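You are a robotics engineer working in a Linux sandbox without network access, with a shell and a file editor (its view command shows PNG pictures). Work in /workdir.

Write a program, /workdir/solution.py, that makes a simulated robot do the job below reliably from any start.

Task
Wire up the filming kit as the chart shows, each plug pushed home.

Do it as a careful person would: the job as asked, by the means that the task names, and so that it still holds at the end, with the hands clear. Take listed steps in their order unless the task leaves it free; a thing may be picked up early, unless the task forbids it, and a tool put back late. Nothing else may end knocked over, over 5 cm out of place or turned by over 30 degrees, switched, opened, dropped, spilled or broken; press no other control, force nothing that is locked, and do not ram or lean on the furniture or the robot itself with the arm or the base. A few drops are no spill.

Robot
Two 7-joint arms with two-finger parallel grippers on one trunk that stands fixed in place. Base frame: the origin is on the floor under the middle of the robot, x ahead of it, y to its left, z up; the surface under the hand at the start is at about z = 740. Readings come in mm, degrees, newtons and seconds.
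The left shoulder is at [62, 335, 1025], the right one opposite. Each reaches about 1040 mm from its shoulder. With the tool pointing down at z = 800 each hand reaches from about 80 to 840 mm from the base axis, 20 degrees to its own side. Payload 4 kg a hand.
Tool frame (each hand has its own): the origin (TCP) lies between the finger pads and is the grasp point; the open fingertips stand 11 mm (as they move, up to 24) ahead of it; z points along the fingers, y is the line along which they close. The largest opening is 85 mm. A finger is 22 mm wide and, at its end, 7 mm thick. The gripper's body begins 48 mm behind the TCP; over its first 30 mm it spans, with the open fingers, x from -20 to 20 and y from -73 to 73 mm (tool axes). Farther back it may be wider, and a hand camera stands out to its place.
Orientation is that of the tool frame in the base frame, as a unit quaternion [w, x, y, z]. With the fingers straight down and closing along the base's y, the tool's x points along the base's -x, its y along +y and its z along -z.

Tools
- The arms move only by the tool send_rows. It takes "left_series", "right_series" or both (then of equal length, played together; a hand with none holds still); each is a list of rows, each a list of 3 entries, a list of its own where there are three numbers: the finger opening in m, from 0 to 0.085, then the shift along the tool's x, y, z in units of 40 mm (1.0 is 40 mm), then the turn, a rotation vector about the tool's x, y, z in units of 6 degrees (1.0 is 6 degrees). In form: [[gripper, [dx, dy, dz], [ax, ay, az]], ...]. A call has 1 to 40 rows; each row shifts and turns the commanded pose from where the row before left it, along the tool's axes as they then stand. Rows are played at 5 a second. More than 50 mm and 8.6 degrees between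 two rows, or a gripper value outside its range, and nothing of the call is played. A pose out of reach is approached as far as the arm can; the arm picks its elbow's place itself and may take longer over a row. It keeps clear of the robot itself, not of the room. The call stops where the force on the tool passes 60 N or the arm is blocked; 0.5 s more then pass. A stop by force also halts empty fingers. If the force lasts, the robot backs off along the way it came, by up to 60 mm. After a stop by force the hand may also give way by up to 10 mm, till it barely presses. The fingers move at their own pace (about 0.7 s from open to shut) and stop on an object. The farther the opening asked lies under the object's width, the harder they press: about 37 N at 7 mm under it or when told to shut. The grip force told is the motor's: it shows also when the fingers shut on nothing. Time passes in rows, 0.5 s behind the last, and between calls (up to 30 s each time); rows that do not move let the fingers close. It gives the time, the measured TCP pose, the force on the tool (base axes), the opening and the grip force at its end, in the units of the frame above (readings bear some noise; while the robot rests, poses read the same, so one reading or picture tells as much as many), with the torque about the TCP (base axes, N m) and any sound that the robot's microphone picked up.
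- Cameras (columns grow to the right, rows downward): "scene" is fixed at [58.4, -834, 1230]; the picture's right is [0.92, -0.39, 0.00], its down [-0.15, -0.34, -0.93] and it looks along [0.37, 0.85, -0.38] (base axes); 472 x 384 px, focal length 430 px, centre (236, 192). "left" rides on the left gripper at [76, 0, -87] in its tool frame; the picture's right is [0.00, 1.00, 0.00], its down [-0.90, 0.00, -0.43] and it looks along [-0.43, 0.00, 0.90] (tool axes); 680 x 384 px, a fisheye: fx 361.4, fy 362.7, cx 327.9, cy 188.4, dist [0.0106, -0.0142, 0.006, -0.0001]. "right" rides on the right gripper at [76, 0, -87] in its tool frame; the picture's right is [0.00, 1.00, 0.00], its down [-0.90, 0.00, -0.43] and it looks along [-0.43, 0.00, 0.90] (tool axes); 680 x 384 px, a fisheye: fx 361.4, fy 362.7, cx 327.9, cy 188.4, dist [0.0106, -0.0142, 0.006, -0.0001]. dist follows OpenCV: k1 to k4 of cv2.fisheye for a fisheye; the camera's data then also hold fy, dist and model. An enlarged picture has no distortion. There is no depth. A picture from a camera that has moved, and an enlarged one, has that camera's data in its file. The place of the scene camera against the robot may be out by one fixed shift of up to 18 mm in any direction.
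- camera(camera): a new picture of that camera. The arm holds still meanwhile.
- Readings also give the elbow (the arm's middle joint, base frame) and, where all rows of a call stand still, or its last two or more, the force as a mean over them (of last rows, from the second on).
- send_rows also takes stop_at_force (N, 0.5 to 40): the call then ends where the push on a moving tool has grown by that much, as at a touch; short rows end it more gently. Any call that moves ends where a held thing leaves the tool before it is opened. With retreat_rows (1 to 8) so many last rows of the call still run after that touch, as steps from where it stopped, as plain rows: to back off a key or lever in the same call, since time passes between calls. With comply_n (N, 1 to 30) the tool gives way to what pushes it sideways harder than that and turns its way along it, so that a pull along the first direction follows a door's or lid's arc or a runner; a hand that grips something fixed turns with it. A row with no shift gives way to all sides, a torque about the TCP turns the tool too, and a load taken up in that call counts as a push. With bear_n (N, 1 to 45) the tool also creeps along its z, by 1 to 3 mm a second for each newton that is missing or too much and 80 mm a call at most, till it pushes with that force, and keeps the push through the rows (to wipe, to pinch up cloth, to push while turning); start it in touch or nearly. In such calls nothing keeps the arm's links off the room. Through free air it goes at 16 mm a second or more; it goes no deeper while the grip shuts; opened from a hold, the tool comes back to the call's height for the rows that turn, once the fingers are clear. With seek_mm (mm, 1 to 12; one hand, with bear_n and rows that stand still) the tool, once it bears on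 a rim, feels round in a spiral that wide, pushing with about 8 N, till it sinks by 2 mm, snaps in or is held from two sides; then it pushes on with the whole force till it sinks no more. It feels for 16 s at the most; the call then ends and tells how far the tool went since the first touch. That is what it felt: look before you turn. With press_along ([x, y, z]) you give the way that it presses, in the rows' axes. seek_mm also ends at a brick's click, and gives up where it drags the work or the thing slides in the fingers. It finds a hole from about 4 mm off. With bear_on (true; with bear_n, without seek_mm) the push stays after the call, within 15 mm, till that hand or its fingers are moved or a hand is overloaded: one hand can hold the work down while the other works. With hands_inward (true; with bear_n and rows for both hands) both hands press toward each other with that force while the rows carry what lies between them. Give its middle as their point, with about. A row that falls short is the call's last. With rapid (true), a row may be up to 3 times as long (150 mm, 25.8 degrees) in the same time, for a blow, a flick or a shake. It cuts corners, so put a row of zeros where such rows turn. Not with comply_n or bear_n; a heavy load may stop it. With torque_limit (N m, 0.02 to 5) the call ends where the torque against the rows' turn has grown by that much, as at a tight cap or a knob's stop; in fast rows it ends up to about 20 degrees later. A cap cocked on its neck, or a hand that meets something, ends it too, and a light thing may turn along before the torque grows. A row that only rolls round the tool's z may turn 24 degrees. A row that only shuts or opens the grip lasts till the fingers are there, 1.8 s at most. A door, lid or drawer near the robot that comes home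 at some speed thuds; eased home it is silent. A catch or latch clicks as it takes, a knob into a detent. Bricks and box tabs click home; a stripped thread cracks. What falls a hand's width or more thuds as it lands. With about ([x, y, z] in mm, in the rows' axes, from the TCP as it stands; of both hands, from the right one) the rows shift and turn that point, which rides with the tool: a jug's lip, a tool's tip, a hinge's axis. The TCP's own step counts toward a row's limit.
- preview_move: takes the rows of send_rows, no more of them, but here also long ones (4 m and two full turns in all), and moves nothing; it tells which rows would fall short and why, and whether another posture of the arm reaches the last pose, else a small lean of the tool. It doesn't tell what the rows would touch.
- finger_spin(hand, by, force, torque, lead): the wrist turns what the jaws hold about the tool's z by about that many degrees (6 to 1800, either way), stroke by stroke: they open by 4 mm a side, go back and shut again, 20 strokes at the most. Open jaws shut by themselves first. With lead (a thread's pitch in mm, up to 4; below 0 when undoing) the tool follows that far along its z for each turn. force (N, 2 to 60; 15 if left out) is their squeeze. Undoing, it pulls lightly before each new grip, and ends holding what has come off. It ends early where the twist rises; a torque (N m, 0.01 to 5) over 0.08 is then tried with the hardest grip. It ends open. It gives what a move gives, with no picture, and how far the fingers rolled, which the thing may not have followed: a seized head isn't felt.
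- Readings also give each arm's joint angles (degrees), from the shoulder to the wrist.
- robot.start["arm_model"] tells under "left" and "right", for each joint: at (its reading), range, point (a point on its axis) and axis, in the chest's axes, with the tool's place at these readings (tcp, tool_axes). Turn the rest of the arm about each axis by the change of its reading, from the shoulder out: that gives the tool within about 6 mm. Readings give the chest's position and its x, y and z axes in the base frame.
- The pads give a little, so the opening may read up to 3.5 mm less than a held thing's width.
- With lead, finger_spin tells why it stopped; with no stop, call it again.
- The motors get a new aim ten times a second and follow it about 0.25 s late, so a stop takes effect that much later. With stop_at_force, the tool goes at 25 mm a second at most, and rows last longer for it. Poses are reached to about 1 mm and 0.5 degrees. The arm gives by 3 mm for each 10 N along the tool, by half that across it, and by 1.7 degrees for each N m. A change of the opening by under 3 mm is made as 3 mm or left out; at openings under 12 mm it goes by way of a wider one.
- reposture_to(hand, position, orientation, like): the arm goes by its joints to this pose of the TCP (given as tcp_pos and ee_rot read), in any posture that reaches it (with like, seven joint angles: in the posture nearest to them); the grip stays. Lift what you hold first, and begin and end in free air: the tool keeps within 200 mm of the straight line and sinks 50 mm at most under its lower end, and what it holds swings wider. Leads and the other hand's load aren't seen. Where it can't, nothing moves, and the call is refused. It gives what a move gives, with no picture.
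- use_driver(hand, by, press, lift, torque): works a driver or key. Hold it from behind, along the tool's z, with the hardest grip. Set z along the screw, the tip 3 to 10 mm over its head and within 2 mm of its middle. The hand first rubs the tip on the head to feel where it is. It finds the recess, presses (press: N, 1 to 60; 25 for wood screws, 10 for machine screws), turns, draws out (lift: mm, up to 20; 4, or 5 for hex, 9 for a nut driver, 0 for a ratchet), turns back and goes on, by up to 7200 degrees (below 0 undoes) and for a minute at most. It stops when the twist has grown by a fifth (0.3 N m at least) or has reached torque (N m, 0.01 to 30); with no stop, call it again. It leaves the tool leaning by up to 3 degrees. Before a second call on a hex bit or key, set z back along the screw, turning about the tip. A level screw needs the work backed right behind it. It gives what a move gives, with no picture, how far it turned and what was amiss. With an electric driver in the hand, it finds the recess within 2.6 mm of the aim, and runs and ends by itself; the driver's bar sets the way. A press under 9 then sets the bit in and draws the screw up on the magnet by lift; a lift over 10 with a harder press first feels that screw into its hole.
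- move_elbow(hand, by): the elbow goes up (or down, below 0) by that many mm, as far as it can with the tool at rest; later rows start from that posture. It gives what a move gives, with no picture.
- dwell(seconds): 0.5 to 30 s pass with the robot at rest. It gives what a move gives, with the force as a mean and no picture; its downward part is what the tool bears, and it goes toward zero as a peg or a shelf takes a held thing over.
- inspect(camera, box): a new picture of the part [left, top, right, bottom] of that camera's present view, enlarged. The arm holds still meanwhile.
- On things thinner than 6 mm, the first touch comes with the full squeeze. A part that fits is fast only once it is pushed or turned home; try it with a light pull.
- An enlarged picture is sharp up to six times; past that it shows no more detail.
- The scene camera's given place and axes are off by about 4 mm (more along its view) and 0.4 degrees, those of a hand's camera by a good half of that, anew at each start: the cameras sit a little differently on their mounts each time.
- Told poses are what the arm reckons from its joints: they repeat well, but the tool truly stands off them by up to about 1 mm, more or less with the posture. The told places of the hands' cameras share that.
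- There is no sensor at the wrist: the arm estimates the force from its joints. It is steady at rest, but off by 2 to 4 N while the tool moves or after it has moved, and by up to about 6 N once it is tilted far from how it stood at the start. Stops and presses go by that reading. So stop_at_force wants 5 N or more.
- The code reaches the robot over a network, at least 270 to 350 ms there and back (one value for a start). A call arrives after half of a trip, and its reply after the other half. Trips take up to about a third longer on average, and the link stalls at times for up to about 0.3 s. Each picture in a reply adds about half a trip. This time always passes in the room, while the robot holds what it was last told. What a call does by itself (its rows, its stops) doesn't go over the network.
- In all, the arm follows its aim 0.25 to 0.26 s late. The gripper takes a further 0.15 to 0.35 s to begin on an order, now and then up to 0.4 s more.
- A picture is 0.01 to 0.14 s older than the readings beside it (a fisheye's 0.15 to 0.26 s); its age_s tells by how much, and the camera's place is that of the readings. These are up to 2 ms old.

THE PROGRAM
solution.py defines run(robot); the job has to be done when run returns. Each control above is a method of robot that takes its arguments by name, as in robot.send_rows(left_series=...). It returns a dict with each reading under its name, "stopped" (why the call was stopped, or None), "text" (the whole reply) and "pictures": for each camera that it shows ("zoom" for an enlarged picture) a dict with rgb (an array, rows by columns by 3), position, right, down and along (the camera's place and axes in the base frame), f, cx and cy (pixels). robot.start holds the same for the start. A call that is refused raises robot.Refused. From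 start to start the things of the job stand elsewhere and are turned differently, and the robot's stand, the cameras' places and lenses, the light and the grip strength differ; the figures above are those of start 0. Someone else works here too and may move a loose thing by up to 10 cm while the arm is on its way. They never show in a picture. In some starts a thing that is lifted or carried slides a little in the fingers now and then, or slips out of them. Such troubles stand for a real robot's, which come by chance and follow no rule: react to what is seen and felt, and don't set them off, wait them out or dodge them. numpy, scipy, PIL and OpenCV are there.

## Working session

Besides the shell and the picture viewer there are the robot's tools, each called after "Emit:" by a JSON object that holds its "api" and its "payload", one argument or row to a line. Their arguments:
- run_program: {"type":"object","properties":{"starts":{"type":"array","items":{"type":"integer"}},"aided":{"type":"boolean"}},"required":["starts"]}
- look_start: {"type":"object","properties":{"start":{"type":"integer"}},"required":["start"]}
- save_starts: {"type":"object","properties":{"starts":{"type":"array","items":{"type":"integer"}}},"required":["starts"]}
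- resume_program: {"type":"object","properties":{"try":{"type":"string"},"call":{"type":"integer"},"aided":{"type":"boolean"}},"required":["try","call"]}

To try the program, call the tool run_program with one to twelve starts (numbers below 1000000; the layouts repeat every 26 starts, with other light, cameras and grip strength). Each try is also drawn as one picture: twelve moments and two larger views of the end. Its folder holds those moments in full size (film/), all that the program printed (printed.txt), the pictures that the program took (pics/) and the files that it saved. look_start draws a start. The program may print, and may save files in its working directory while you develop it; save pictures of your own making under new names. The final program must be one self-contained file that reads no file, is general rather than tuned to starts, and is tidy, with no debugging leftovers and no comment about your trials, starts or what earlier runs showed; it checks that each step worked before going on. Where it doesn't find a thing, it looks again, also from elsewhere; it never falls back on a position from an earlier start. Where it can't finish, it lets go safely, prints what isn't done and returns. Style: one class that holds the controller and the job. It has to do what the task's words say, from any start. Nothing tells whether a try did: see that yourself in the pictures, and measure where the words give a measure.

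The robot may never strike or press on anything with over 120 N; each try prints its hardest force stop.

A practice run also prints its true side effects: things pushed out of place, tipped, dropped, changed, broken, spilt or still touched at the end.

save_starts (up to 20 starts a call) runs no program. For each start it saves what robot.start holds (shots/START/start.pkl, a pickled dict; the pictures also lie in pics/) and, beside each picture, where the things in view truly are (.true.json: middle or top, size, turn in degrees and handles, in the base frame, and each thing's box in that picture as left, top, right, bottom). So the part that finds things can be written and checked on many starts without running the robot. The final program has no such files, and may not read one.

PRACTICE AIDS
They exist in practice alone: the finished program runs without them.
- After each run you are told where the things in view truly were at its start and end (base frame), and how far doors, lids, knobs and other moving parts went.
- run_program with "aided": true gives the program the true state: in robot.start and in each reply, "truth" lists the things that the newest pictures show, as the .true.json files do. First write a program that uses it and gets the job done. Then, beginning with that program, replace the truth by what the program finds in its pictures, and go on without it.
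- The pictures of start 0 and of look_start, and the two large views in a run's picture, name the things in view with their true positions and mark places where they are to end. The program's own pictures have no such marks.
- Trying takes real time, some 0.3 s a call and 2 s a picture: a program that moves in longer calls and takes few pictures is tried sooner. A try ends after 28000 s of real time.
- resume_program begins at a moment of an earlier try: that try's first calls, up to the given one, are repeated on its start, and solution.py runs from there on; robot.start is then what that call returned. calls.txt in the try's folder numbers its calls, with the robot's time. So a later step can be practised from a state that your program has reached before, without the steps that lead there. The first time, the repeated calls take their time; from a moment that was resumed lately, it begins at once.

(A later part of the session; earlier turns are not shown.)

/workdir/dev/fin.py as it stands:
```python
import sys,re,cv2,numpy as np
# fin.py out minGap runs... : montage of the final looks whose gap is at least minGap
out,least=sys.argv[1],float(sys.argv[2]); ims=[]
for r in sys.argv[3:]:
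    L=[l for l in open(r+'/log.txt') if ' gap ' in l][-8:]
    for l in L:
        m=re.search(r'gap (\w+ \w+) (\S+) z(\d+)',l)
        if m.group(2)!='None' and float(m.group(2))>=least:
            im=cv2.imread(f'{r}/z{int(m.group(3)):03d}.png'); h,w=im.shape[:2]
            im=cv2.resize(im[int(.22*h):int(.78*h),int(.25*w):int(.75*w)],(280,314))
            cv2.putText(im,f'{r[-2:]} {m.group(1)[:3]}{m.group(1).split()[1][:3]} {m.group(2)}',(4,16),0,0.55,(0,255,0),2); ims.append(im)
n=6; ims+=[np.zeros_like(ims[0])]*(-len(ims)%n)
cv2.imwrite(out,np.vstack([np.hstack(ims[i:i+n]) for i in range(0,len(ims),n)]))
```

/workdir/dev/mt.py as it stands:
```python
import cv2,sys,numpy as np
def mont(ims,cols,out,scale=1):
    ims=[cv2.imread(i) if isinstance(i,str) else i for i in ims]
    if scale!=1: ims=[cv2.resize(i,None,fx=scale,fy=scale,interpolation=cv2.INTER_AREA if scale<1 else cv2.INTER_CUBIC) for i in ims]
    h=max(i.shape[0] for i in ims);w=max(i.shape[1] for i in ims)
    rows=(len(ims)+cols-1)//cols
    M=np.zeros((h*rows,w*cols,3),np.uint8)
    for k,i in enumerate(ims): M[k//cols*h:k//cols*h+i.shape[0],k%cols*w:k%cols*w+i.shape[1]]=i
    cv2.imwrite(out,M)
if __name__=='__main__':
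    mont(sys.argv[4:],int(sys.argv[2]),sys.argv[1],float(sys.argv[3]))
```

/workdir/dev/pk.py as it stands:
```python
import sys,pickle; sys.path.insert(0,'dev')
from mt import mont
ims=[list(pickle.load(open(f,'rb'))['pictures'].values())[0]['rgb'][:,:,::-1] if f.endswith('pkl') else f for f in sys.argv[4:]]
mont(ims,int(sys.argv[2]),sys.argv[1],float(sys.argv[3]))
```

```bash
cd /workdir && awk '$1>=1119 && $1<=1232' runs/035_start41/log.txt | cut -c1-110; echo ......; awk '$1>=1502 && $1<=1640' runs/035_start41/log.txt | cut -c1-110
```

```text
1119   inhand z75 w 13.9 [-1.6 -0.4 25.3] d [ 2.3 -0.4  0. ] [ 0.7 -1.   0.2] sh 0.70 [499.4 138.7 789.6] 
1126    lined [-9.  -0.2  0.5] [ 0.  -0.3  0.4]
1128    push [-7.3  0.2  0.2] [ 0. -0.  1.]  3 
1129    push [-5.1 -0.2  0.1] [-0. -0.  1.]  3 
1131    push [-3.   0.1  0.2] [-0. -0.  0.]  3 
1132    push [-2.   0.   0.4] [-3. -0.  1.]  3 
1134    push [-2.   0.1  0.4] [-4. -1.  2.]  3 
1135    push [-2.   0.1  0.4] [-8. -0.  1.]  6 
1137    push [-1.9  0.1  0.4] [-12.   0.   2.]  9 
1138    push [-2.   0.1  0.3] [-14.  -0.   2.]  12 
1140    push [-1.9  0.1  0.4] [-15.  -1.   0.]  15 
1141    push [-2.   0.3  0.3] [-18.  -1.   2.]  18 
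1148    lined [-9.3  0.7 -0.4] [ 0.  -0.1  0.4]
1150    push [-7.6  0.2  0.8] [ 0. -0. -1.]  3 
1151    push [-6.6  0.4  0.5] [-3. -1. -1.]  3 
1153    push [-6.   0.4  0. ] [-2. -1. -4.]  3 
1154    push [-5.8  0.3  0. ] [-6.  0. -4.]  6 
1156    push [-5.2  0.2 -0.1] [-9.  0. -2.]  9 
1158    push [-4.5  0.3 -0.1] [-11.  -0.  -4.]  12 
1159    push [-4.5  0.3 -0.1] [-12.   0.  -3.]  12 
1161    push [-4.   0.2  0.1] [-15.   0.  -4.]  15 
1162    push [-4.1  0.2  0. ] [-19.   0.  -3.]  18 
1164    push [-4.1  0.2  0. ] [-21.  -0.  -3.]  21 
1165    push [-4.   0.2  0. ] [-23.  -0.  -2.]  24 
1167    push [-4.   0.2  0. ] [-26.  -1.  -3.]  27 
1168    behind 4.0
1175    push [-35.1   0.3  -2.4] [0. 0. 0.]  3 
1176    push [-33.2   0.8  -2.3] [ 0. -0. -0.]  3 
1178    push [-31.7   0.9  -2.6] [-0.  0.  0.]  3 
1179    push [-30.5   1.2  -2.4] [-0. -0.  0.]  3 
1181    push [-29.1   0.4  -2.3] [-0. -0.  0.]  3 
1182    push [-27.8   0.4  -2.2] [0. 0. 1.]  3 
1184    push [-26.4   0.7  -1.8] [ 1. -0.  0.]  3 
1185    push [-24.8   0.7  -2.9] [ 1. -0.  1.]  3 
1186    push [-23.5   0.8  -2.5] [-0.  0.  1.]  3 
1188    push [-21.8   1.   -2.4] [ 0. -0. -1.]  3 
1189    push [-20.    0.8  -2. ] [ 0.  0. -1.]  3 
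1192    behind end w 0.0
1195   gap MONITOR POWER 11.54 z76 
1195    behind 11.5
1202    push [-42.1   0.7  -1.9] [ 1. -0. -1.]  3 
1203    push [-40.8   0.8  -1.8] [ 1. -1. -0.]  3 
1205    push [-39.4   1.   -1.9] [ 2. -1. -0.]  3 
1206    push [-38.1  -0.   -1.9] [ 1. -1. -0.]  3 
1208    push [-36.7   0.1  -1.7] [ 1. -1. -0.]  3 
1209    push [-35.4   0.5  -2.7] [ 1. -1. -1.]  3 
1211    push [-33.8   0.8  -2.5] [ 1. -1. -0.]  3 
1212    push [-32.6   0.7  -2.4] [ 1. -1. -0.]  3 
1214    push [-31.1   0.9  -2. ] [ 1. -1. -0.]  3 
1215    push [-30.2   0.1  -2. ] [ 1. -1. -1.]  3 
1216    push [-29.    0.2  -2.1] [ 1. -2. -1.]  3 
1218    push [-27.9   0.4  -2. ] [ 2. -1. -1.]  3 
1219    push [-26.3   0.7  -1.9] [ 2. -1. -1.]  3 
1221    push [-25.1   0.7  -1.8] [ 2. -1. -0.]  3 
1222    push [-23.7   0.7  -2.7] [ 2. -1. -1.]  3 
1224    push [-22.3   1.1  -2.5] [ 2. -0. -1.]  3 
1225    push [-21.1   0.1  -2.6] [ 1.  0. -1.]  3 
1226    push [-20.2   0.6  -2.3] [ 1. -0. -1.]  3 
1229    behind end w 0.0
1232   gap MONITOR POWER 11.42 z77 
1232   take_out
......
1502   inhand z91 w 13.9 [-5.1 -0.4 20.5] d [1.8 0.7 0. ] [ 1.   0.2 -0. ] sh 0.69 [499.4 255.8 789.9] 
1509    lined [-9.5  0.7  0.3] [ 0.  -0.4 -0.6]
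1510    push [-7.5 -0.5  0.4] [ 0. -0. -0.]  3 
1512    push [-6.2 -0.3  0.3] [ 0. -0.  0.]  3 
1513    push [-5.3 -0.2 -0.3] [-2. -0.  1.]  3 
1515    push [-5.3 -0.5 -0.1] [-3.  0. -0.]  3 
1516    push [-5.2 -0.4  0. ] [-6.  0.  0.]  6 
1518    push [-5.3 -0.5 -0.4] [-9.  0. -1.]  9 
1519    push [-5.3 -0.5 -0.3] [-13.   0.   1.]  12 
1521    push [-5.3 -0.4 -0.4] [-14.   2.  -0.]  15 
1522    push [-5.2 -0.4 -0.3] [-17.   1.  -1.]  18 
1529    lined [-9.1 -0.7  0.1] [ 0.   0.2 -0. ]
1530    push [-7.  -0.1  1.2] [-0.  0.  1.]  3 
1532    push [-6.2  0.   0.5] [-2. -0. -0.]  3 
1534    push [-6.2  0.   0.4] [-5. -1.  1.]  3 
1535    push [-6.2  0.1  0.3] [-8.  0.  1.]  6 
1536    push [-6.1  0.1  0.4] [-9. -1.  0.]  9 
1538    push [-6.2  0.1  0.3] [-12.  -1.   1.]  12 
1540    push [-6.1  0.   0.4] [-16.  -1.   1.]  15 
1541    push [-6.2  0.1  0.2] [-19.  -0.   0.]  18 
1548    lined [-9.5  0.6  0.2] [ 0.  -0.5 -0.3]
1549    push [-7.6 -0.5  0.3] [0. 0. 0.]  3 
1551    push [-6.3 -0.4  0.5] [-2. -1.  0.]  3 
1552    push [-5.8 -0.3  0.5] [-3. -1.  0.]  3 
1554    push [-4.7 -0.4  0.3] [-6.  0.  1.]  6 
1555    push [-4.2 -0.4  0.4] [-8.  0.  2.]  6 
1557    push [-3.9 -0.5  0.5] [-12.  -1.   2.]  9 
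1558    push [-3.5 -0.4  0.7] [-14.  -1.   1.]  12 
1560    push [-3.3 -0.4  0.3] [-16.  -0.   2.]  15 
1562    push [-2.1 -0.3  0.8] [-17.  -1.   1.]  18 
1563    push [-0.9 -0.7  0.7] [-17.  -0.   1.] SNAP 18 
1565    push [-0.8 -0.5  0.8] [-24.   0.   2.]  24.0 
1570   gap BATTERY SCREEN 2.84 z92 
1570    behind 2.8
1577    push [-27.4  -0.3   3.1] [-1. -0. -1.]  3 
1579    push [-25.4  -1.    3.1] [-1. -0. -1.]  3 
1580    push [-23.4  -0.3   3.2] [-1.  0. -1.]  3 
1582    push [-21.7  -0.1   3.5] [-1. -0. -1.]  3 
1583    push [-19.7  -0.7   3.5] [-0.  0. -1.]  3 
1585    push [-18.4  -0.5   3.9] [-2. -0. -0.]  3 
1586    push [-18.1  -0.3   3.5] [-5. -1.  0.]  3 
1588    push [-17.9  -0.5   3.4] [-6. -1.  0.]  6 
1591    push [-17.9  -0.4   2.5] [-14.   0.   0.]  14 
1593    push [-17.6  -0.4   5.3] [-14.  -1.   0.]  14 
1595    push [-18.2  -0.7   1.6] [-17.  -1.   4.]  14 
1597    push [-18.    0.3   2.5] [-13.  -3.   0.]  14 
1599    push [-17.5  -0.9   2.7] [-15.   1.   2.]  14 
1601    push [-17.4  -0.5   2.8] [-22.  -1.   2.]  22 
1602    push [-17.5  -0.8   4.8] [-21.  -0.   0.]  22 
1604    push [-17.2   0.1   2.2] [-24.  -0.   4.]  22 
1606    push [-17.2   0.5   2.6] [-22.  -2.   1.]  22 
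1608    push [-17.2  -0.2   2.7] [-23.   2.   2.]  22 
1610    push [-17.2  -0.2   2.7] [-28.   0.   2.]  30 
1611    push [-16.8  -0.2   4.3] [-28.  -0.  -0.]  30 
1613    push [-17.   -0.3   2. ] [-31.   0.   6.]  30 
1615    push [-17.    0.1   2.4] [-29.  -1.   2.]  30 
1617    push [-17.   -0.7   2.8] [-29.   2.   2.]  30 
1618    push [-17.   -0.5   2.9] [-36.   1.   3.]  38 
1620    push [-16.9  -0.3   4.2] [-35.   0.  -0.]  38 
1622    push [-17.   -0.2   2.1] [-38.   2.   6.]  38 
1624    push [-16.9   0.1   2.6] [-37.  -2.   2.]  38 
1626    push [-16.9  -0.5   2.6] [-37.   2.   3.]  38 
1627    push [-16.8  -0.3   2.8] [-42.   1.   2.]  45 
1629    push [-16.7  -0.5   4. ] [-41.   0.  -0.]  45 
1631    push [-16.8  -0.3   2.1] [-44.   1.   7.]  45 
1632    push [-16.8   0.    2.6] [-41.  -1.   3.]  45 
1634    push [-16.9  -0.5   3. ] [-43.   2.   3.]  45 
1636    behind end w 4.1
1639   gap BATTERY SCREEN 2.65 z93 
1639   take_out
```

```bash
cd /workdir && r=runs/035_start41; python3 dev/pk.py v/a.png 4 0.55 $r/z074.png $r/z075.png $r/z076.png $r/z089.png $r/z090.png $r/z091.png $r/z092.png $r/z093.png $r/z106.png $r/z107.png $r/z101.png $r/z118.png
```

```text
(no output)
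```

View /workdir/v/a.png

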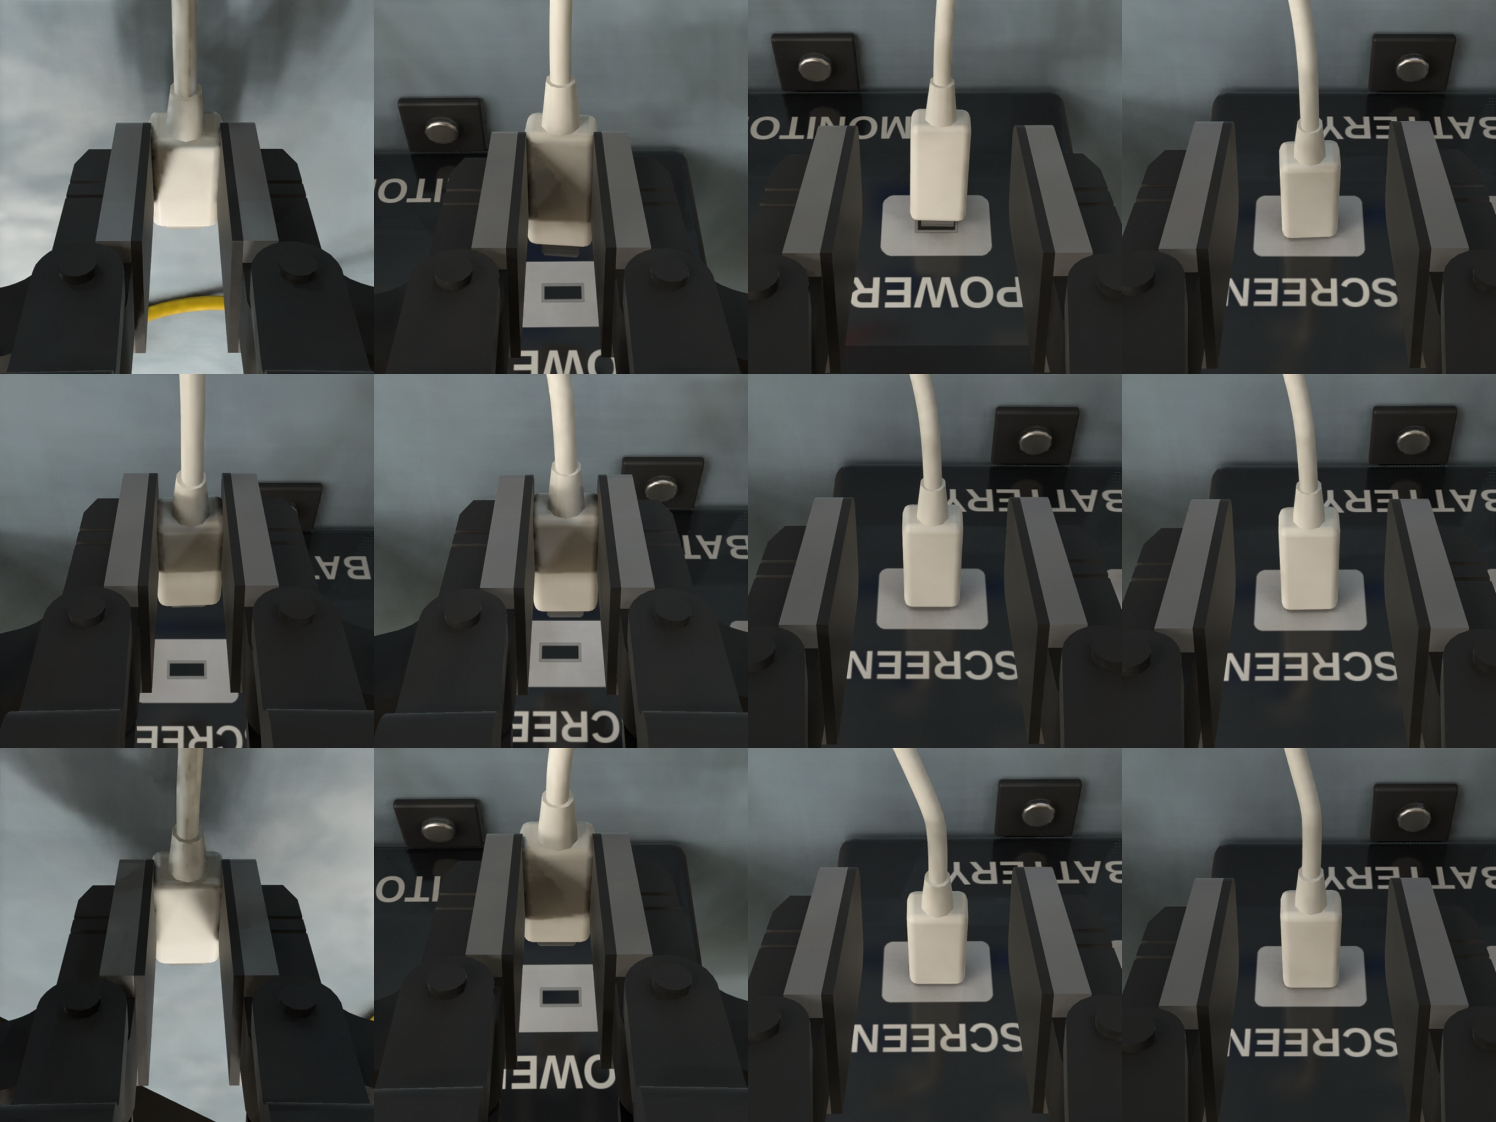

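```bash
cd /workdir && f() { awk -v a=$2 -v b=$3 '$1>=a && $1<=b' runs/035_start$1/log.txt | grep -v -E "$4" | cut -c1-330; echo ......; }; f 57 620 800 "push \[|lined"; f 58 500 640 "push \[|lined"; f 64 400 580 "push \[.* [369] $|push \[.* 1[25] $"; f 64 790 900 "push \[|lined"; f 53 30 130 "push \[|lined"
```

```text
645   gap MONITOR VIDEO -0.07 z42 
655 STEP z44 c243 (280, 'take_plug', 'blue', array([371., 250., 746.]), 'right') edge 249.0
655   take right head 75 score 0.79 CAMERA VIDEO
663   port z45 [550.8 -91.1 790. ] [2.9 3.  0. ]
670   close z47 [377.4 248.8 746. ] [67.  0.  0.] sh 0.75 
694   down w 12.0 yaw 67 tilt 20 open 35 cost 4 sq True [ 0.  -0.3  0. ]  [  30.   69.  -64.   84. -101.  -53.  -44.] 58
694   set_down w 12.0 [372.8 238.3 776.2] 67 -> [389.1 227.6 773.8] 50
699   SHORT right [389.1 227.6 798.8] 50 [387.5 228.7 837.5] 51 [ 64.  69. -42.  65. -94. -92. -58.] None [-0.1, -0.1, -0.6] 40 clock: 698.9 left_tcp_pos: [400.2, 469.1, 1100.5] left_ee_rot: [-0.002, 0.002, 1.0, 0.001] left_ft_force: [-0.2, -2.1, -1.1] left_wrist_torque: [0.4, -0.06, -0.08] left_width: 84.9 left_gripper_force:
699 Setback: the carry ended early (None).
699   let_go [387.5 228.7 837.5] 12.0
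704   SHORT right [387.4 228.7 760.3] 51 [387.  228.6 766.3] 51 [ 65.  75. -39.  64. -92. -88. -62.] stopped in row 3 (right hand): the force on the tool changed by as much as was asked; the commanded pose now lies on the row's line, as far along as the tool got [-0.6, -1.6, 3.2] 39 clock: 704.1 left_tcp_pos: [400.3, 469.0, 1100
707   SHORT right [387.  228.6 880. ] 51 [387.6 228.5 838.5] 51 [ 64.  68. -41.  65. -95. -91. -57.] None [-1.3, -1.9, -1.0] 38 clock: 707.2 left_tcp_pos: [400.3, 469.0, 1100.4] left_ee_rot: [-0.002, 0.002, 1.0, 0.001] left_ft_force: [-0.8, -1.6, -1.0] left_wrist_torque: [0.28, -0.13, -0.11] left_width: 84.9 left_gripper_force
707 Setback: it has to be tried anew.
708   SHORT right [387.6 228.5 880. ] 51 [387.6 228.6 838.1] 51 [ 64.  68. -41.  65. -95. -91. -57.] None [-1.4, -2.0, -1.1] 39 clock: 708.2 left_tcp_pos: [400.3, 469.0, 1100.4] left_ee_rot: [-0.001, 0.002, 1.0, 0.001] left_ft_force: [-0.7, -1.6, -0.9] left_wrist_torque: [0.3, -0.14, -0.11] left_width: 84.9 left_gripper_force:
710   SHORT right [ 419.  -231.4 1090. ] 0 [387.7 228.7 838.3] 51 [ 64.  68. -40.  65. -95. -91. -57.] None [-0.4, -1.1, 0.3] 39 clock: 709.8 left_tcp_pos: [400.3, 469.0, 1100.4] left_ee_rot: [-0.002, 0.002, 1.0, 0.001] left_ft_force: [-0.7, -1.5, -0.9] left_wrist_torque: [0.28, -0.11, -0.09] left_width: 84.9 left_gripper_force
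711   SHORT right [ 387.7  228.7 1050. ] 51 [387.6 228.7 838.2] 51 [ 64.  68. -40.  65. -95. -91. -57.] None [-0.4, -1.1, 0.3] 39 clock: 710.8 left_tcp_pos: [400.3, 469.0, 1100.4] left_ee_rot: [-0.002, 0.002, 1.0, 0.001] left_ft_force: [-0.7, -1.5, -0.9] left_wrist_torque: [0.27, -0.13, -0.11] left_width: 84.9 left_gripper_force
718   reposture right [ 420.1 -300.  1129.7] 40
723 STEP z49 c273 (303, 'take_plug', 'blue', array([410., 223., 746.]), 'right') edge 249.5
723   take right head 90 score 1.00 CAMERA VIDEO
727   port z49 [550.8 -91.1 790. ] [2.9 3.  0. ]
735   close z51 [412.6 224.3 746. ] [92.6  0.   0. ] sh 0.75 
755   down w 20.7 yaw 93 tilt 20 open 35 cost 4 sq True [ 0.5  0.1 -0.6]  [  21.   73.  -68.   79. -111.  -53.   -1.] 64
755   inhand z52 w 20.7 [-5.4 -0.2 24.3] d [ 2.4 -0.8  0. ] [-0.2  0.  -0.2] sh 0.96 [413.9 227.1 754.5] 
778   inhand z53 w 21.3 [-5.7 -1.  24.4] d [ 0.3 -0.8 -0. ] [ 0.8 -1.3  0.1] sh 0.98 [501.8 -91.5 790. ] 
......
501   gap CAMERA MIC -0.68 z34 
511 STEP z36 c193 (267, 'take_plug', 'blue', array([351., 110., 746.]), 'left') edge 204.0
511   take left head -75 score 1.00 MONITOR VIDEO
520   port z37 [506.2 -30.6 790. ] [3.  0.9 0. ]
527   close z39 [348.5 113.1 746. ] [-73.3   0.    0. ] sh 0.85 
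546   down w 20.9 yaw -73 tilt 20 open 35 cost 4 sq True [-0.1 -0.5  0.2]  [-21.  56. -65. 137. -80. -34. -47.] 50
546   inhand z40 w 20.9 [-8.9  2.  26.5] d [6.9 1.8 0. ] [ 0.4 -1.8  0.3] sh 0.98 [352.4 107.2 753.6] 
546   lay left [353.2 228.5] [244.9 -31.5] 52
551   HEARD thud left [347.  121.4 862.3]
551   SHORT left [439.7 -32.5 811.8] 0 [347.  121.4 862.3] -70 [ -30.   44.  -80.  133. -112.  -36.  -26.] stopped in row 4 (left hand): the held thing left the tool; the commanded pose is now the measured one [0.0, 0.7, 0.5] 49 clock: 551.2 left_tcp_pos: [347.0, 121.4, 862.3] left_ee_rot: [0.144, 0.565, 0.806, -0.101] left_ft_f
551 Setback: the carry ended early (stopped in row 4 (left hand): the held thing left the tool; the commanded pose is now the measured one).
551   let_go [347.  121.4 862.3] 4.8
557   SHORT left [347.  121.3 768.8] -70 [346.9 121.8 775.6] -70 [-19.  54. -63. 138. -77. -32. -53.] stopped in row 3 (left hand): the force on the tool changed by as much as was asked; the commanded pose now lies on the row's line, as far along as the tool got [-0.3, 1.3, 1.5] 47 clock: 557.0 left_tcp_pos: [346.9, 121.8, 775.6
560 Setback: it has to be tried anew.
568 STEP z42 c220 (301, 'take_plug', 'blue', array([293.,  93., 746.]), 'left') edge 203.5
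568   take left head -75 score 1.00 MONITOR VIDEO
573   port z42 [506.2 -30.6 790. ] [3.  0.9 0. ]
580   close z44 [291.7  96.4 746. ] [-74.2   0.    0. ] sh 0.91 
603   down w 21.1 yaw -89 tilt 20 open 41 cost 8 sq True [ 0.3 -0.3  0.4]  [-17.  57. -67. 140. -82. -33. -36.] 52
603   inhand z45 w 21.1 [-12.8   2.2  28.1] d [10.9  2.5  0. ] [-0.2 -2.5  0.4] sh 0.86 [294.2  86.1 753.6] 
603   lay left [353.2 228.5] [244.9 -31.5] 54
......
401    push [-5.5 -0.2 -0.2] [-18.  -0.   0.]  18 
403    push [-5.1  0.1  0. ] [-20.  -0.   2.]  21 
404    push [-0.9  0.   0.2] [-16.  -1.  -1.] SNAP 24 
406    push [ 3.1 -0.1  0.3] [-23.  -2.  -2.]  30.0 
411   gap RECEIVER OUT 0.34 z26 
420 STEP z28 c155 (135, 'take_plug', 'yellow', array([319.,  36., 746.]), 'right') edge 202.0
420   take right head 60 score 0.99 CAMERA MIC
428   port z29 [505.4 -90.7 790. ] [ 6.8 -0.6  0. ]
434   close z31 [316.5  31.7 746. ] [59.6  0.   0. ] sh 0.90 
454   down w 12.1 yaw 60 tilt 20 open 26 cost 4 sq True [ 0.1 -0.1  0.3]  [ 14.  52. -58. 128. -79. -39. -85.] 43
454   inhand z32 w 12.1 [-6.6 -0.8 25.7] d [ 3.9 -0.9  0. ] [ 0.2 -7.6 -0.1] sh 0.96 [319.5  34.5 754.7] 
466   inhand z33 w 12.1 [-6.7 -0.8 25.7] d [ 0.1  0.  -0. ] [ 0. -1. -0.] sh 0.96 [451.5 -90.6 790.2] 
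473    lined [-17.1   0.8   0.1] [ 0.  -0.  -0.6]
484    push [-14.6  -0.1  -0.1] [-17.   1.   0.]  18 
490    lined [-17.3  -0.   -0.8] [0.  0.4 0.1]
502    push [-13.5  -0.9   0.1] [-17.   2.  -1.]  18 
509    lined [-17.3   0.1   0. ] [ 0.   0.1 -0. ]
521    push [-13.6  -1.2   0.3] [-16.   1.   1.]  18 
528    lined [-17.   -0.3   0.5] [ 0.   0.4 -0.3]
540    push [-13.9  -0.9  -0.1] [-18.   1.  -2.]  18 
546    lined [-16.5   0.4  -0.2] [ 0.   0.8 -0.1]
559    push [-12.9  -0.1  -0.6] [-17.  -0.  -3.]  18 
565    lined [-17.2  -0.4   0.2] [ 0.   0.7 -0.3]
577    push [-13.6   0.1  -0.6] [-19.   0.  -1.]  18 
579 Setback: the plug did not find the opening of CAMERA MIC.
579   let_go [463.5 -88.4 811. ] 12.1
......
808   gap MONITOR VIDEO 0.44 z49 
818 STEP z51 c353 (298, 'take_plug', 'blue', array([348., 385., 746.]), 'right') edge 201.5
818   take right head 75 score 0.78 CAMERA VIDEO
825   port z52 [503.9 -41.  790. ] [ 5.3 -1.3  0. ]
833   close z54 [351.4 380.2 750.9] [70.4 18.9  0. ] sh 0.49 
856   down w 20.7 yaw 70 tilt 20 open 35 cost 12 sq True [-0.7  0.2  0.1]  [  47.   76.  -63.   54. -108.  -59.  -28.] 61
856   set_down w 20.7 [347.7 370.1 775.6] 70 -> [390.5 188.9 766.6] -43
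862   SHORT right [390.5 188.9 791.6] -43 [359.8 320.8 843.3] 39 [  48.   64.  -55.   68. -104.  -62.  -71.] stopped in row 8 (right hand): the force on the tool changed by as much as was asked; the commanded pose now lies on the row's line, as far along as the tool got [-0.2, -1.8, 0.8] 49 clock: 862.1 left_tcp_pos: [400.2, 469
862 Setback: the carry ended early (stopped in row 8 (right hand): the force on the tool changed by as much as was asked; the commanded pose now lies on the row's line, as far along as the tool got).
862   let_go [359.8 320.8 843.3] 21.4
867   SHORT right [359.8 320.8 768.9] 39 [359.8 321.7 777.3] 39 [  49.   68.  -51.   70. -100.  -56.  -77.] stopped in row 3 (right hand): the force on the tool changed by as much as was asked; the commanded pose now lies on the row's line, as far along as the tool got [-0.1, 0.1, 2.3] 47 clock: 867.3 left_tcp_pos: [400.2, 469.9
871 Setback: it has to be tried anew.
878 STEP z56 c379 (354, 'take_plug', 'blue', array([367., 331., 746.]), 'left') edge 201.5
878   take left head 53 score 0.85 None
888   close z58 [369.  331.1 746. ] [51.2  0.   0. ] sh 0.54 
......
31 survey None 647.0691063545266 28.205323858833637
37 STEP z4 c6 (13, 'take_plug', 'red', array([398., -45., 746.]), 'left') edge 353.0
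37   take left head 75 score 0.94 BATTERY LIGHT
46   port z5 [650.5 266.2 790. ] [3.5 1.7 0. ]
54   close z7 [394.4 -46.6 746. ] [78.9  0.   0. ] sh 0.93 
77   SHORT left [387.7 -55.6 775.9] 49 [387.8 -55.7 776.5] 49 [  39.   57.  -41.   87. -123.  -69. -149.] stopped in row 3 (left hand): the held thing left the tool; the commanded pose is now the measured one [1.2, -1.1, -1.0] 34 clock: 77.4 left_tcp_pos: [387.8, -55.7, 776.5] left_ee_rot: [0.158, -0.407, 0.897, 0.071] left_ft_f
79 Setback: nothing stayed in the fingers.
81 Setback: it has to be tried anew.
89 STEP z9 c31 (39, 'take_plug', 'red', array([456., -57., 746.]), 'left') edge 354.0
89   take left head 75 score 0.98 BATTERY LIGHT
95   port z9 [650.5 266.2 790. ] [3.5 1.7 0. ]
102   close z11 [453.  -58.7 746. ] [78.9  0.   0. ] sh 0.98 
122   down w 12.1 yaw 79 tilt 20 open 26 cost 4 sq True [ 0.4  0.  -0.1]  [  38.   65.  -37.   63. -134.  -81. -157.] 35
122   inhand z12 w 12.1 [-2.3 -0.1 23.7] d [-0.6 -0.5 -0. ] [-0.1 -3.7 -0.1] sh 0.87 [453.  -59.  753.5] 
122   lay left [517.1 524.6] [394.5 264.6] 78
......
```

```bash
cd /workdir && python3 dev/fin.py v/a.png 1.15 runs/035_start*; for s in runs/035_*; do echo -n "$s: "; awk '/seated grip/{p=$4" "$5; on=1; m=0} on&&/push \[/{gsub(/\[/," ");m=$3} on&&/ gap /{printf "%s/%s ", m,$5; on=0}' $s/log.txt; echo; done
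```

```text
runs/035_start41: 0/1.56 -0.8/2.84 0.5/0.62 0.2/1.3 0.1/0.09 0.2/1.51 0.1/0.11 0./0.92 0./1.03 0.1/-0.14 0.2/0.39 
runs/035_start53: 0./0.76 0.2/1.61 0.2/1.45 0.1/0.82 0.1/0.74 0.2/0.5 0.1/0.68 0.1/0.89 
runs/035_start54: 0.2/-0.87 0.1/-0.35 0.1/0.49 0./0.66 0.7/0.15 0.1/-0.51 0./-0.29 0.3/-0.96 
runs/035_start56: 0.1/0.4 0.3/0.17 0.1/1.08 0.1/1.72 0./0.26 0./0.05 0./0.07 -0.2/-0.07 
runs/035_start57: 0.1/-0.93 0.2/0.01 0.1/1.63 0.1/0.38 0.2/0.47 0.2/0.29 0./0.4 0.1/-0.18 
runs/035_start58: 0.1/-1.03 0.3/-0.57 0./0.09 1./0.67 1.8/0.58 0.1/-0.26 0.1/-1.72 0.1/-1.05 
runs/035_start59: 0./0.21 0.2/-0.24 0./1.43 0.1/0.82 0.2/0.58 0.1/0.7 0./1.8 0.2/1.62 
runs/035_start60: 0./1.3 0.1/0.31 0.2/1.28 0.1/1.55 0./0.66 0.1/1.46 0.3/1.05 0.1/0.64 
runs/035_start61: 0.2/0.84 0.2/0.71 0.1/0.7 0.1/0.85 0./0.92 0./0.77 0.1/-0.34 0.2/0.43 
runs/035_start62: -0.1/0.05 0.1/0.32 0.1/1.51 0.2/1.06 0.3/1.32 0.1/1.5 0.1/0.95 -0.1/1.1 
runs/035_start63: 0.1/1.82 0.1/0.58 0.1/1.5 0.2/1.44 0.2/1.36 0.1/0.21 0.1/0.67 0.1/0.09 
runs/035_start64: 0.1/0.14 0.1/0.42 0.1/0.35 0.2/-0.06 0.2/1.02 0.1/0.95 0.1/-0.24 0./-0.57 
```

View /workdir/v/a.png

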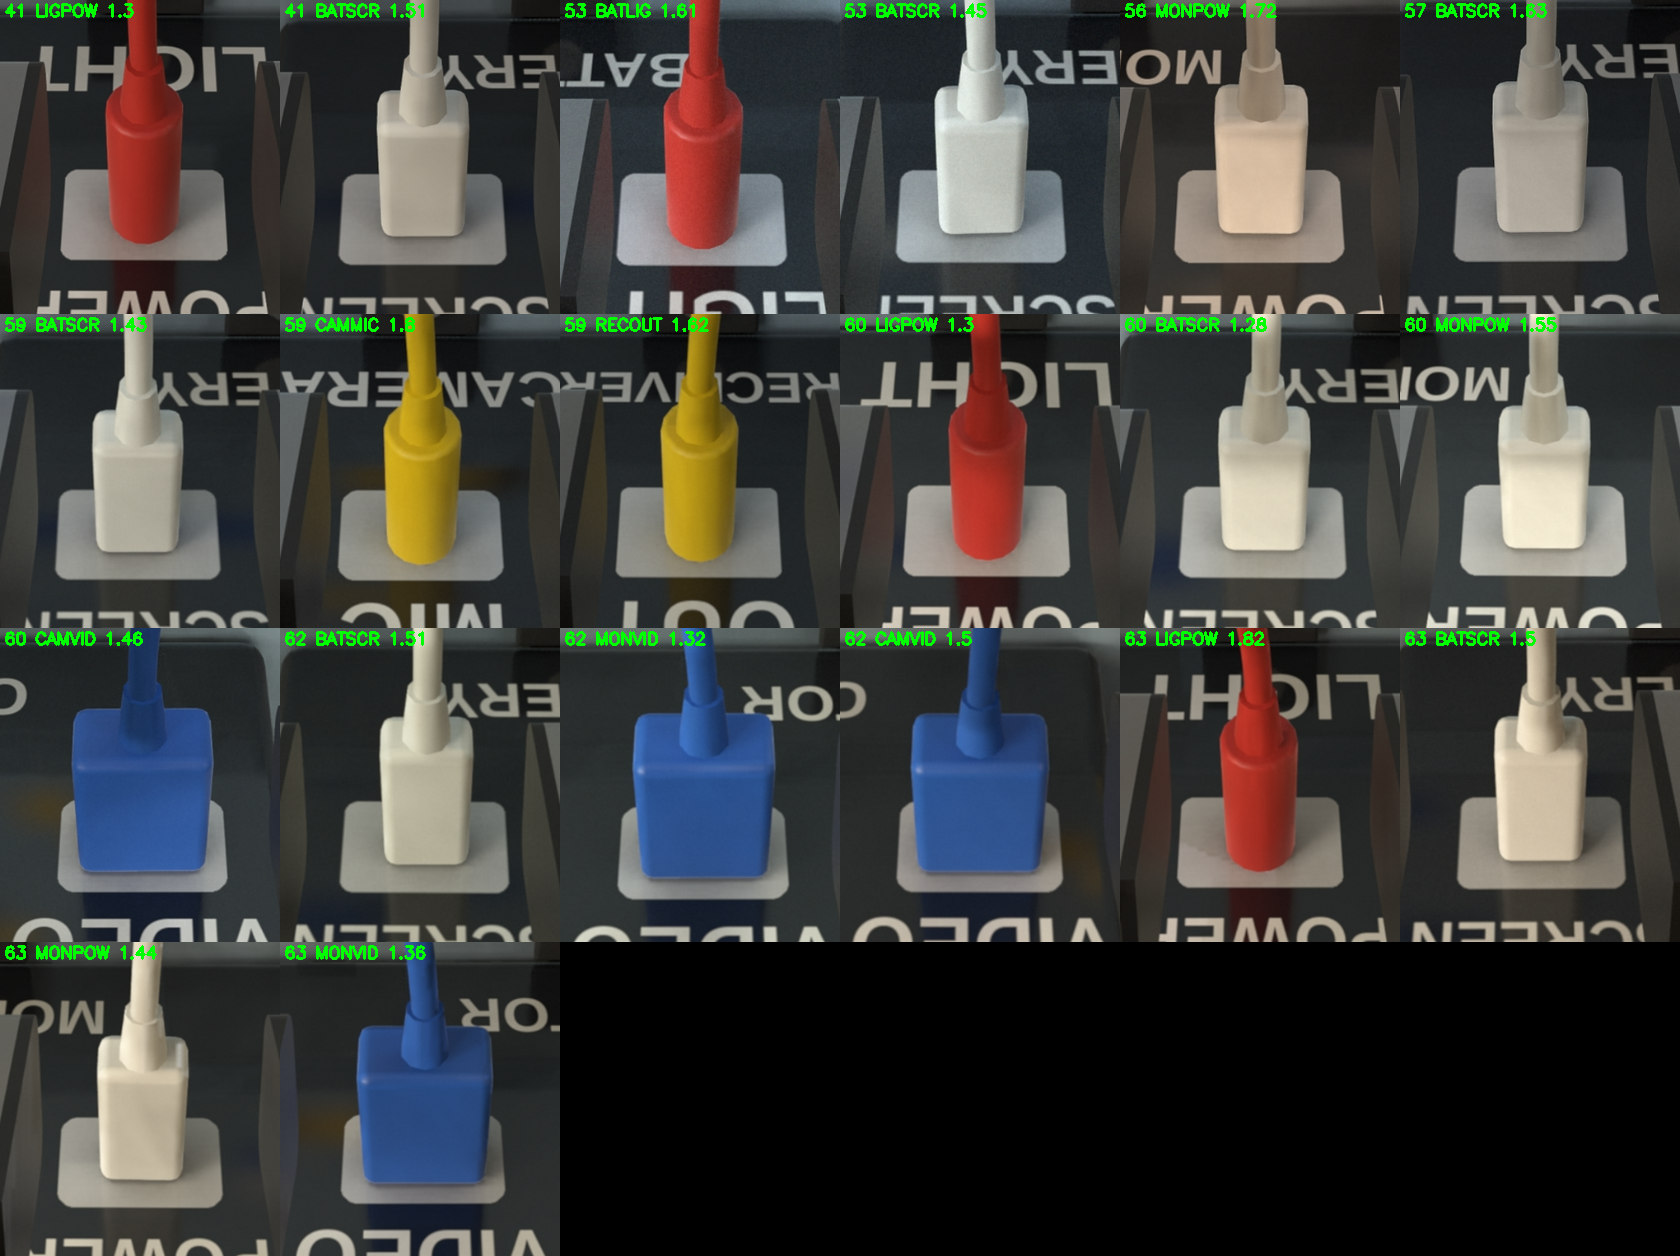

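```bash
cd /workdir && python3 dev/pk.py v/a.png 2 0.9 runs/035_start53/z001.png runs/035_start53/z002.png start0/pics/000_scene.png runs/035_start53/film/11*.png; ls v | head -40; ls runs | tr '\n' ' ' | cut -c1-1500; ls dev
```

```text
a.png
b.png
c.png
left.png
m0.png
m12.png
m16.png
m20.png
m24.png
m4.png
m8.png
right.png
sc.png
003_start0 004_start0 005_start0 006_start0 007_start1 007_start4 008_start0 008_start11 008_start12 008_start15 008_start17 008_start19 008_start2 008_start25 008_start3 008_start6 008_start7 008_start9 009_start15 009_start3 010_start11 010_start17 010_start2 010_start25 010_start4 010_start7 011_start11 011_start15 011_start17 011_start2 011_start3 011_start7 012_start0 012_start10 012_start13 012_start3 012_start5 012_start8 013_start0 013_start10 013_start13 013_start14 013_start16 013_start8 014_start0 014_start11 014_start14 014_start16 014_start17 014_start8 015_start0 015_start11 015_start14 015_start16 015_start18 015_start20 016_start20 017_start1 017_start14 017_start18 017_start20 017_start21 017_start22 017_start23 017_start24 018_start18 019_start18 020_start1 021_start20 022_start22 023_start20 024_start22 025_start22 026_start22 027_start22 028_start22 029_start28 029_start29 029_start30 029_start31 029_start32 029_start33 029_start34 029_start35 029_start36 029_start37 029_start38 029_start39 030_start30 031_start30 032_start40 032_start42 032_start44 032_start45 032_start46 032_start48 032_start49 032_start50 032_start51 032_start52 032_start55 032_start65 033_start50 034_start50 035_start41 035_start53 035_start54 035_start56 035_start57 035_start58 035_start59 035_start60 035_start61 035_start62 035_start63 035_start64 
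base.py
blue.py
dbg.py
drift.py
e1.py
e2.py
e3.py
ed.py
ends.py
ex1.py
ex2.py
ex3.py
ex4.py
ex5.py
fin.py
firsts.py
fit.py
hgt.py
init.py
ins.py
kin.py
lay.py
mont.py
mont2.py
mt.py
off.py
offs.py
opt.py
pk.py
plans.py
pp.py
res.sh
sc.py
scan2.py
scan3.py
seat.py
st.py
sum.py
t1.py
t10.py
t2.py
t3.py
t4.py
t5.py
t6.py
t7.py
t8.py
t9.py
vis.py
x1.py
```

View /workdir/v/a.png

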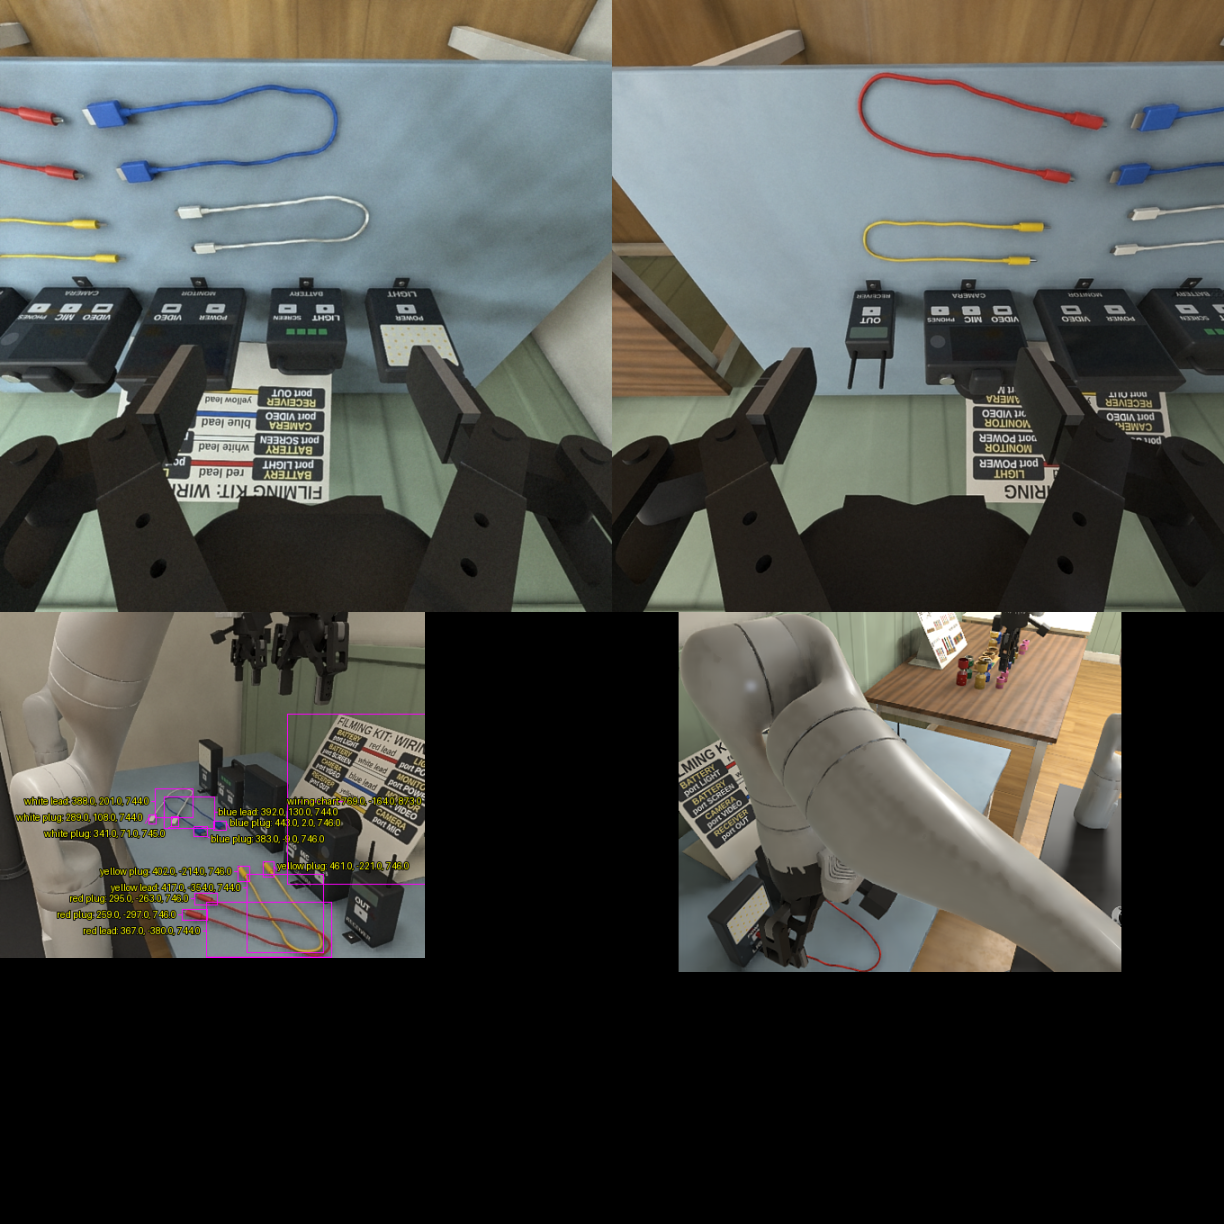

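```bash
cd /workdir && python3 - <<'P'
import cv2,glob,numpy as np
rs=sorted(glob.glob('runs/032_*')+glob.glob('runs/035_*'))
for k in range(2):
    ims=[]
    for r in rs[12*k:12*k+12]:
        pair=[]
        for z in ('z001','z002'):
            im=cv2.imread(f'{r}/{z}.png'); h,w=im.shape[:2]
            pair.append(cv2.resize(im[int(.44*h):int(.88*h)][::-1,::-1],(w*2//3*1,int(.44*h*2/3))))
        im=np.hstack(pair); cv2.putText(im,r[-2:],(4,20),0,0.7,(0,255,0),2); ims.append(im)
    cv2.imwrite(f'v/{"ab"[k]}.png',np.vstack([np.hstack(ims[i:i+2]) for i in range(0,12,2)]))
P
```

```text
(no output)
```

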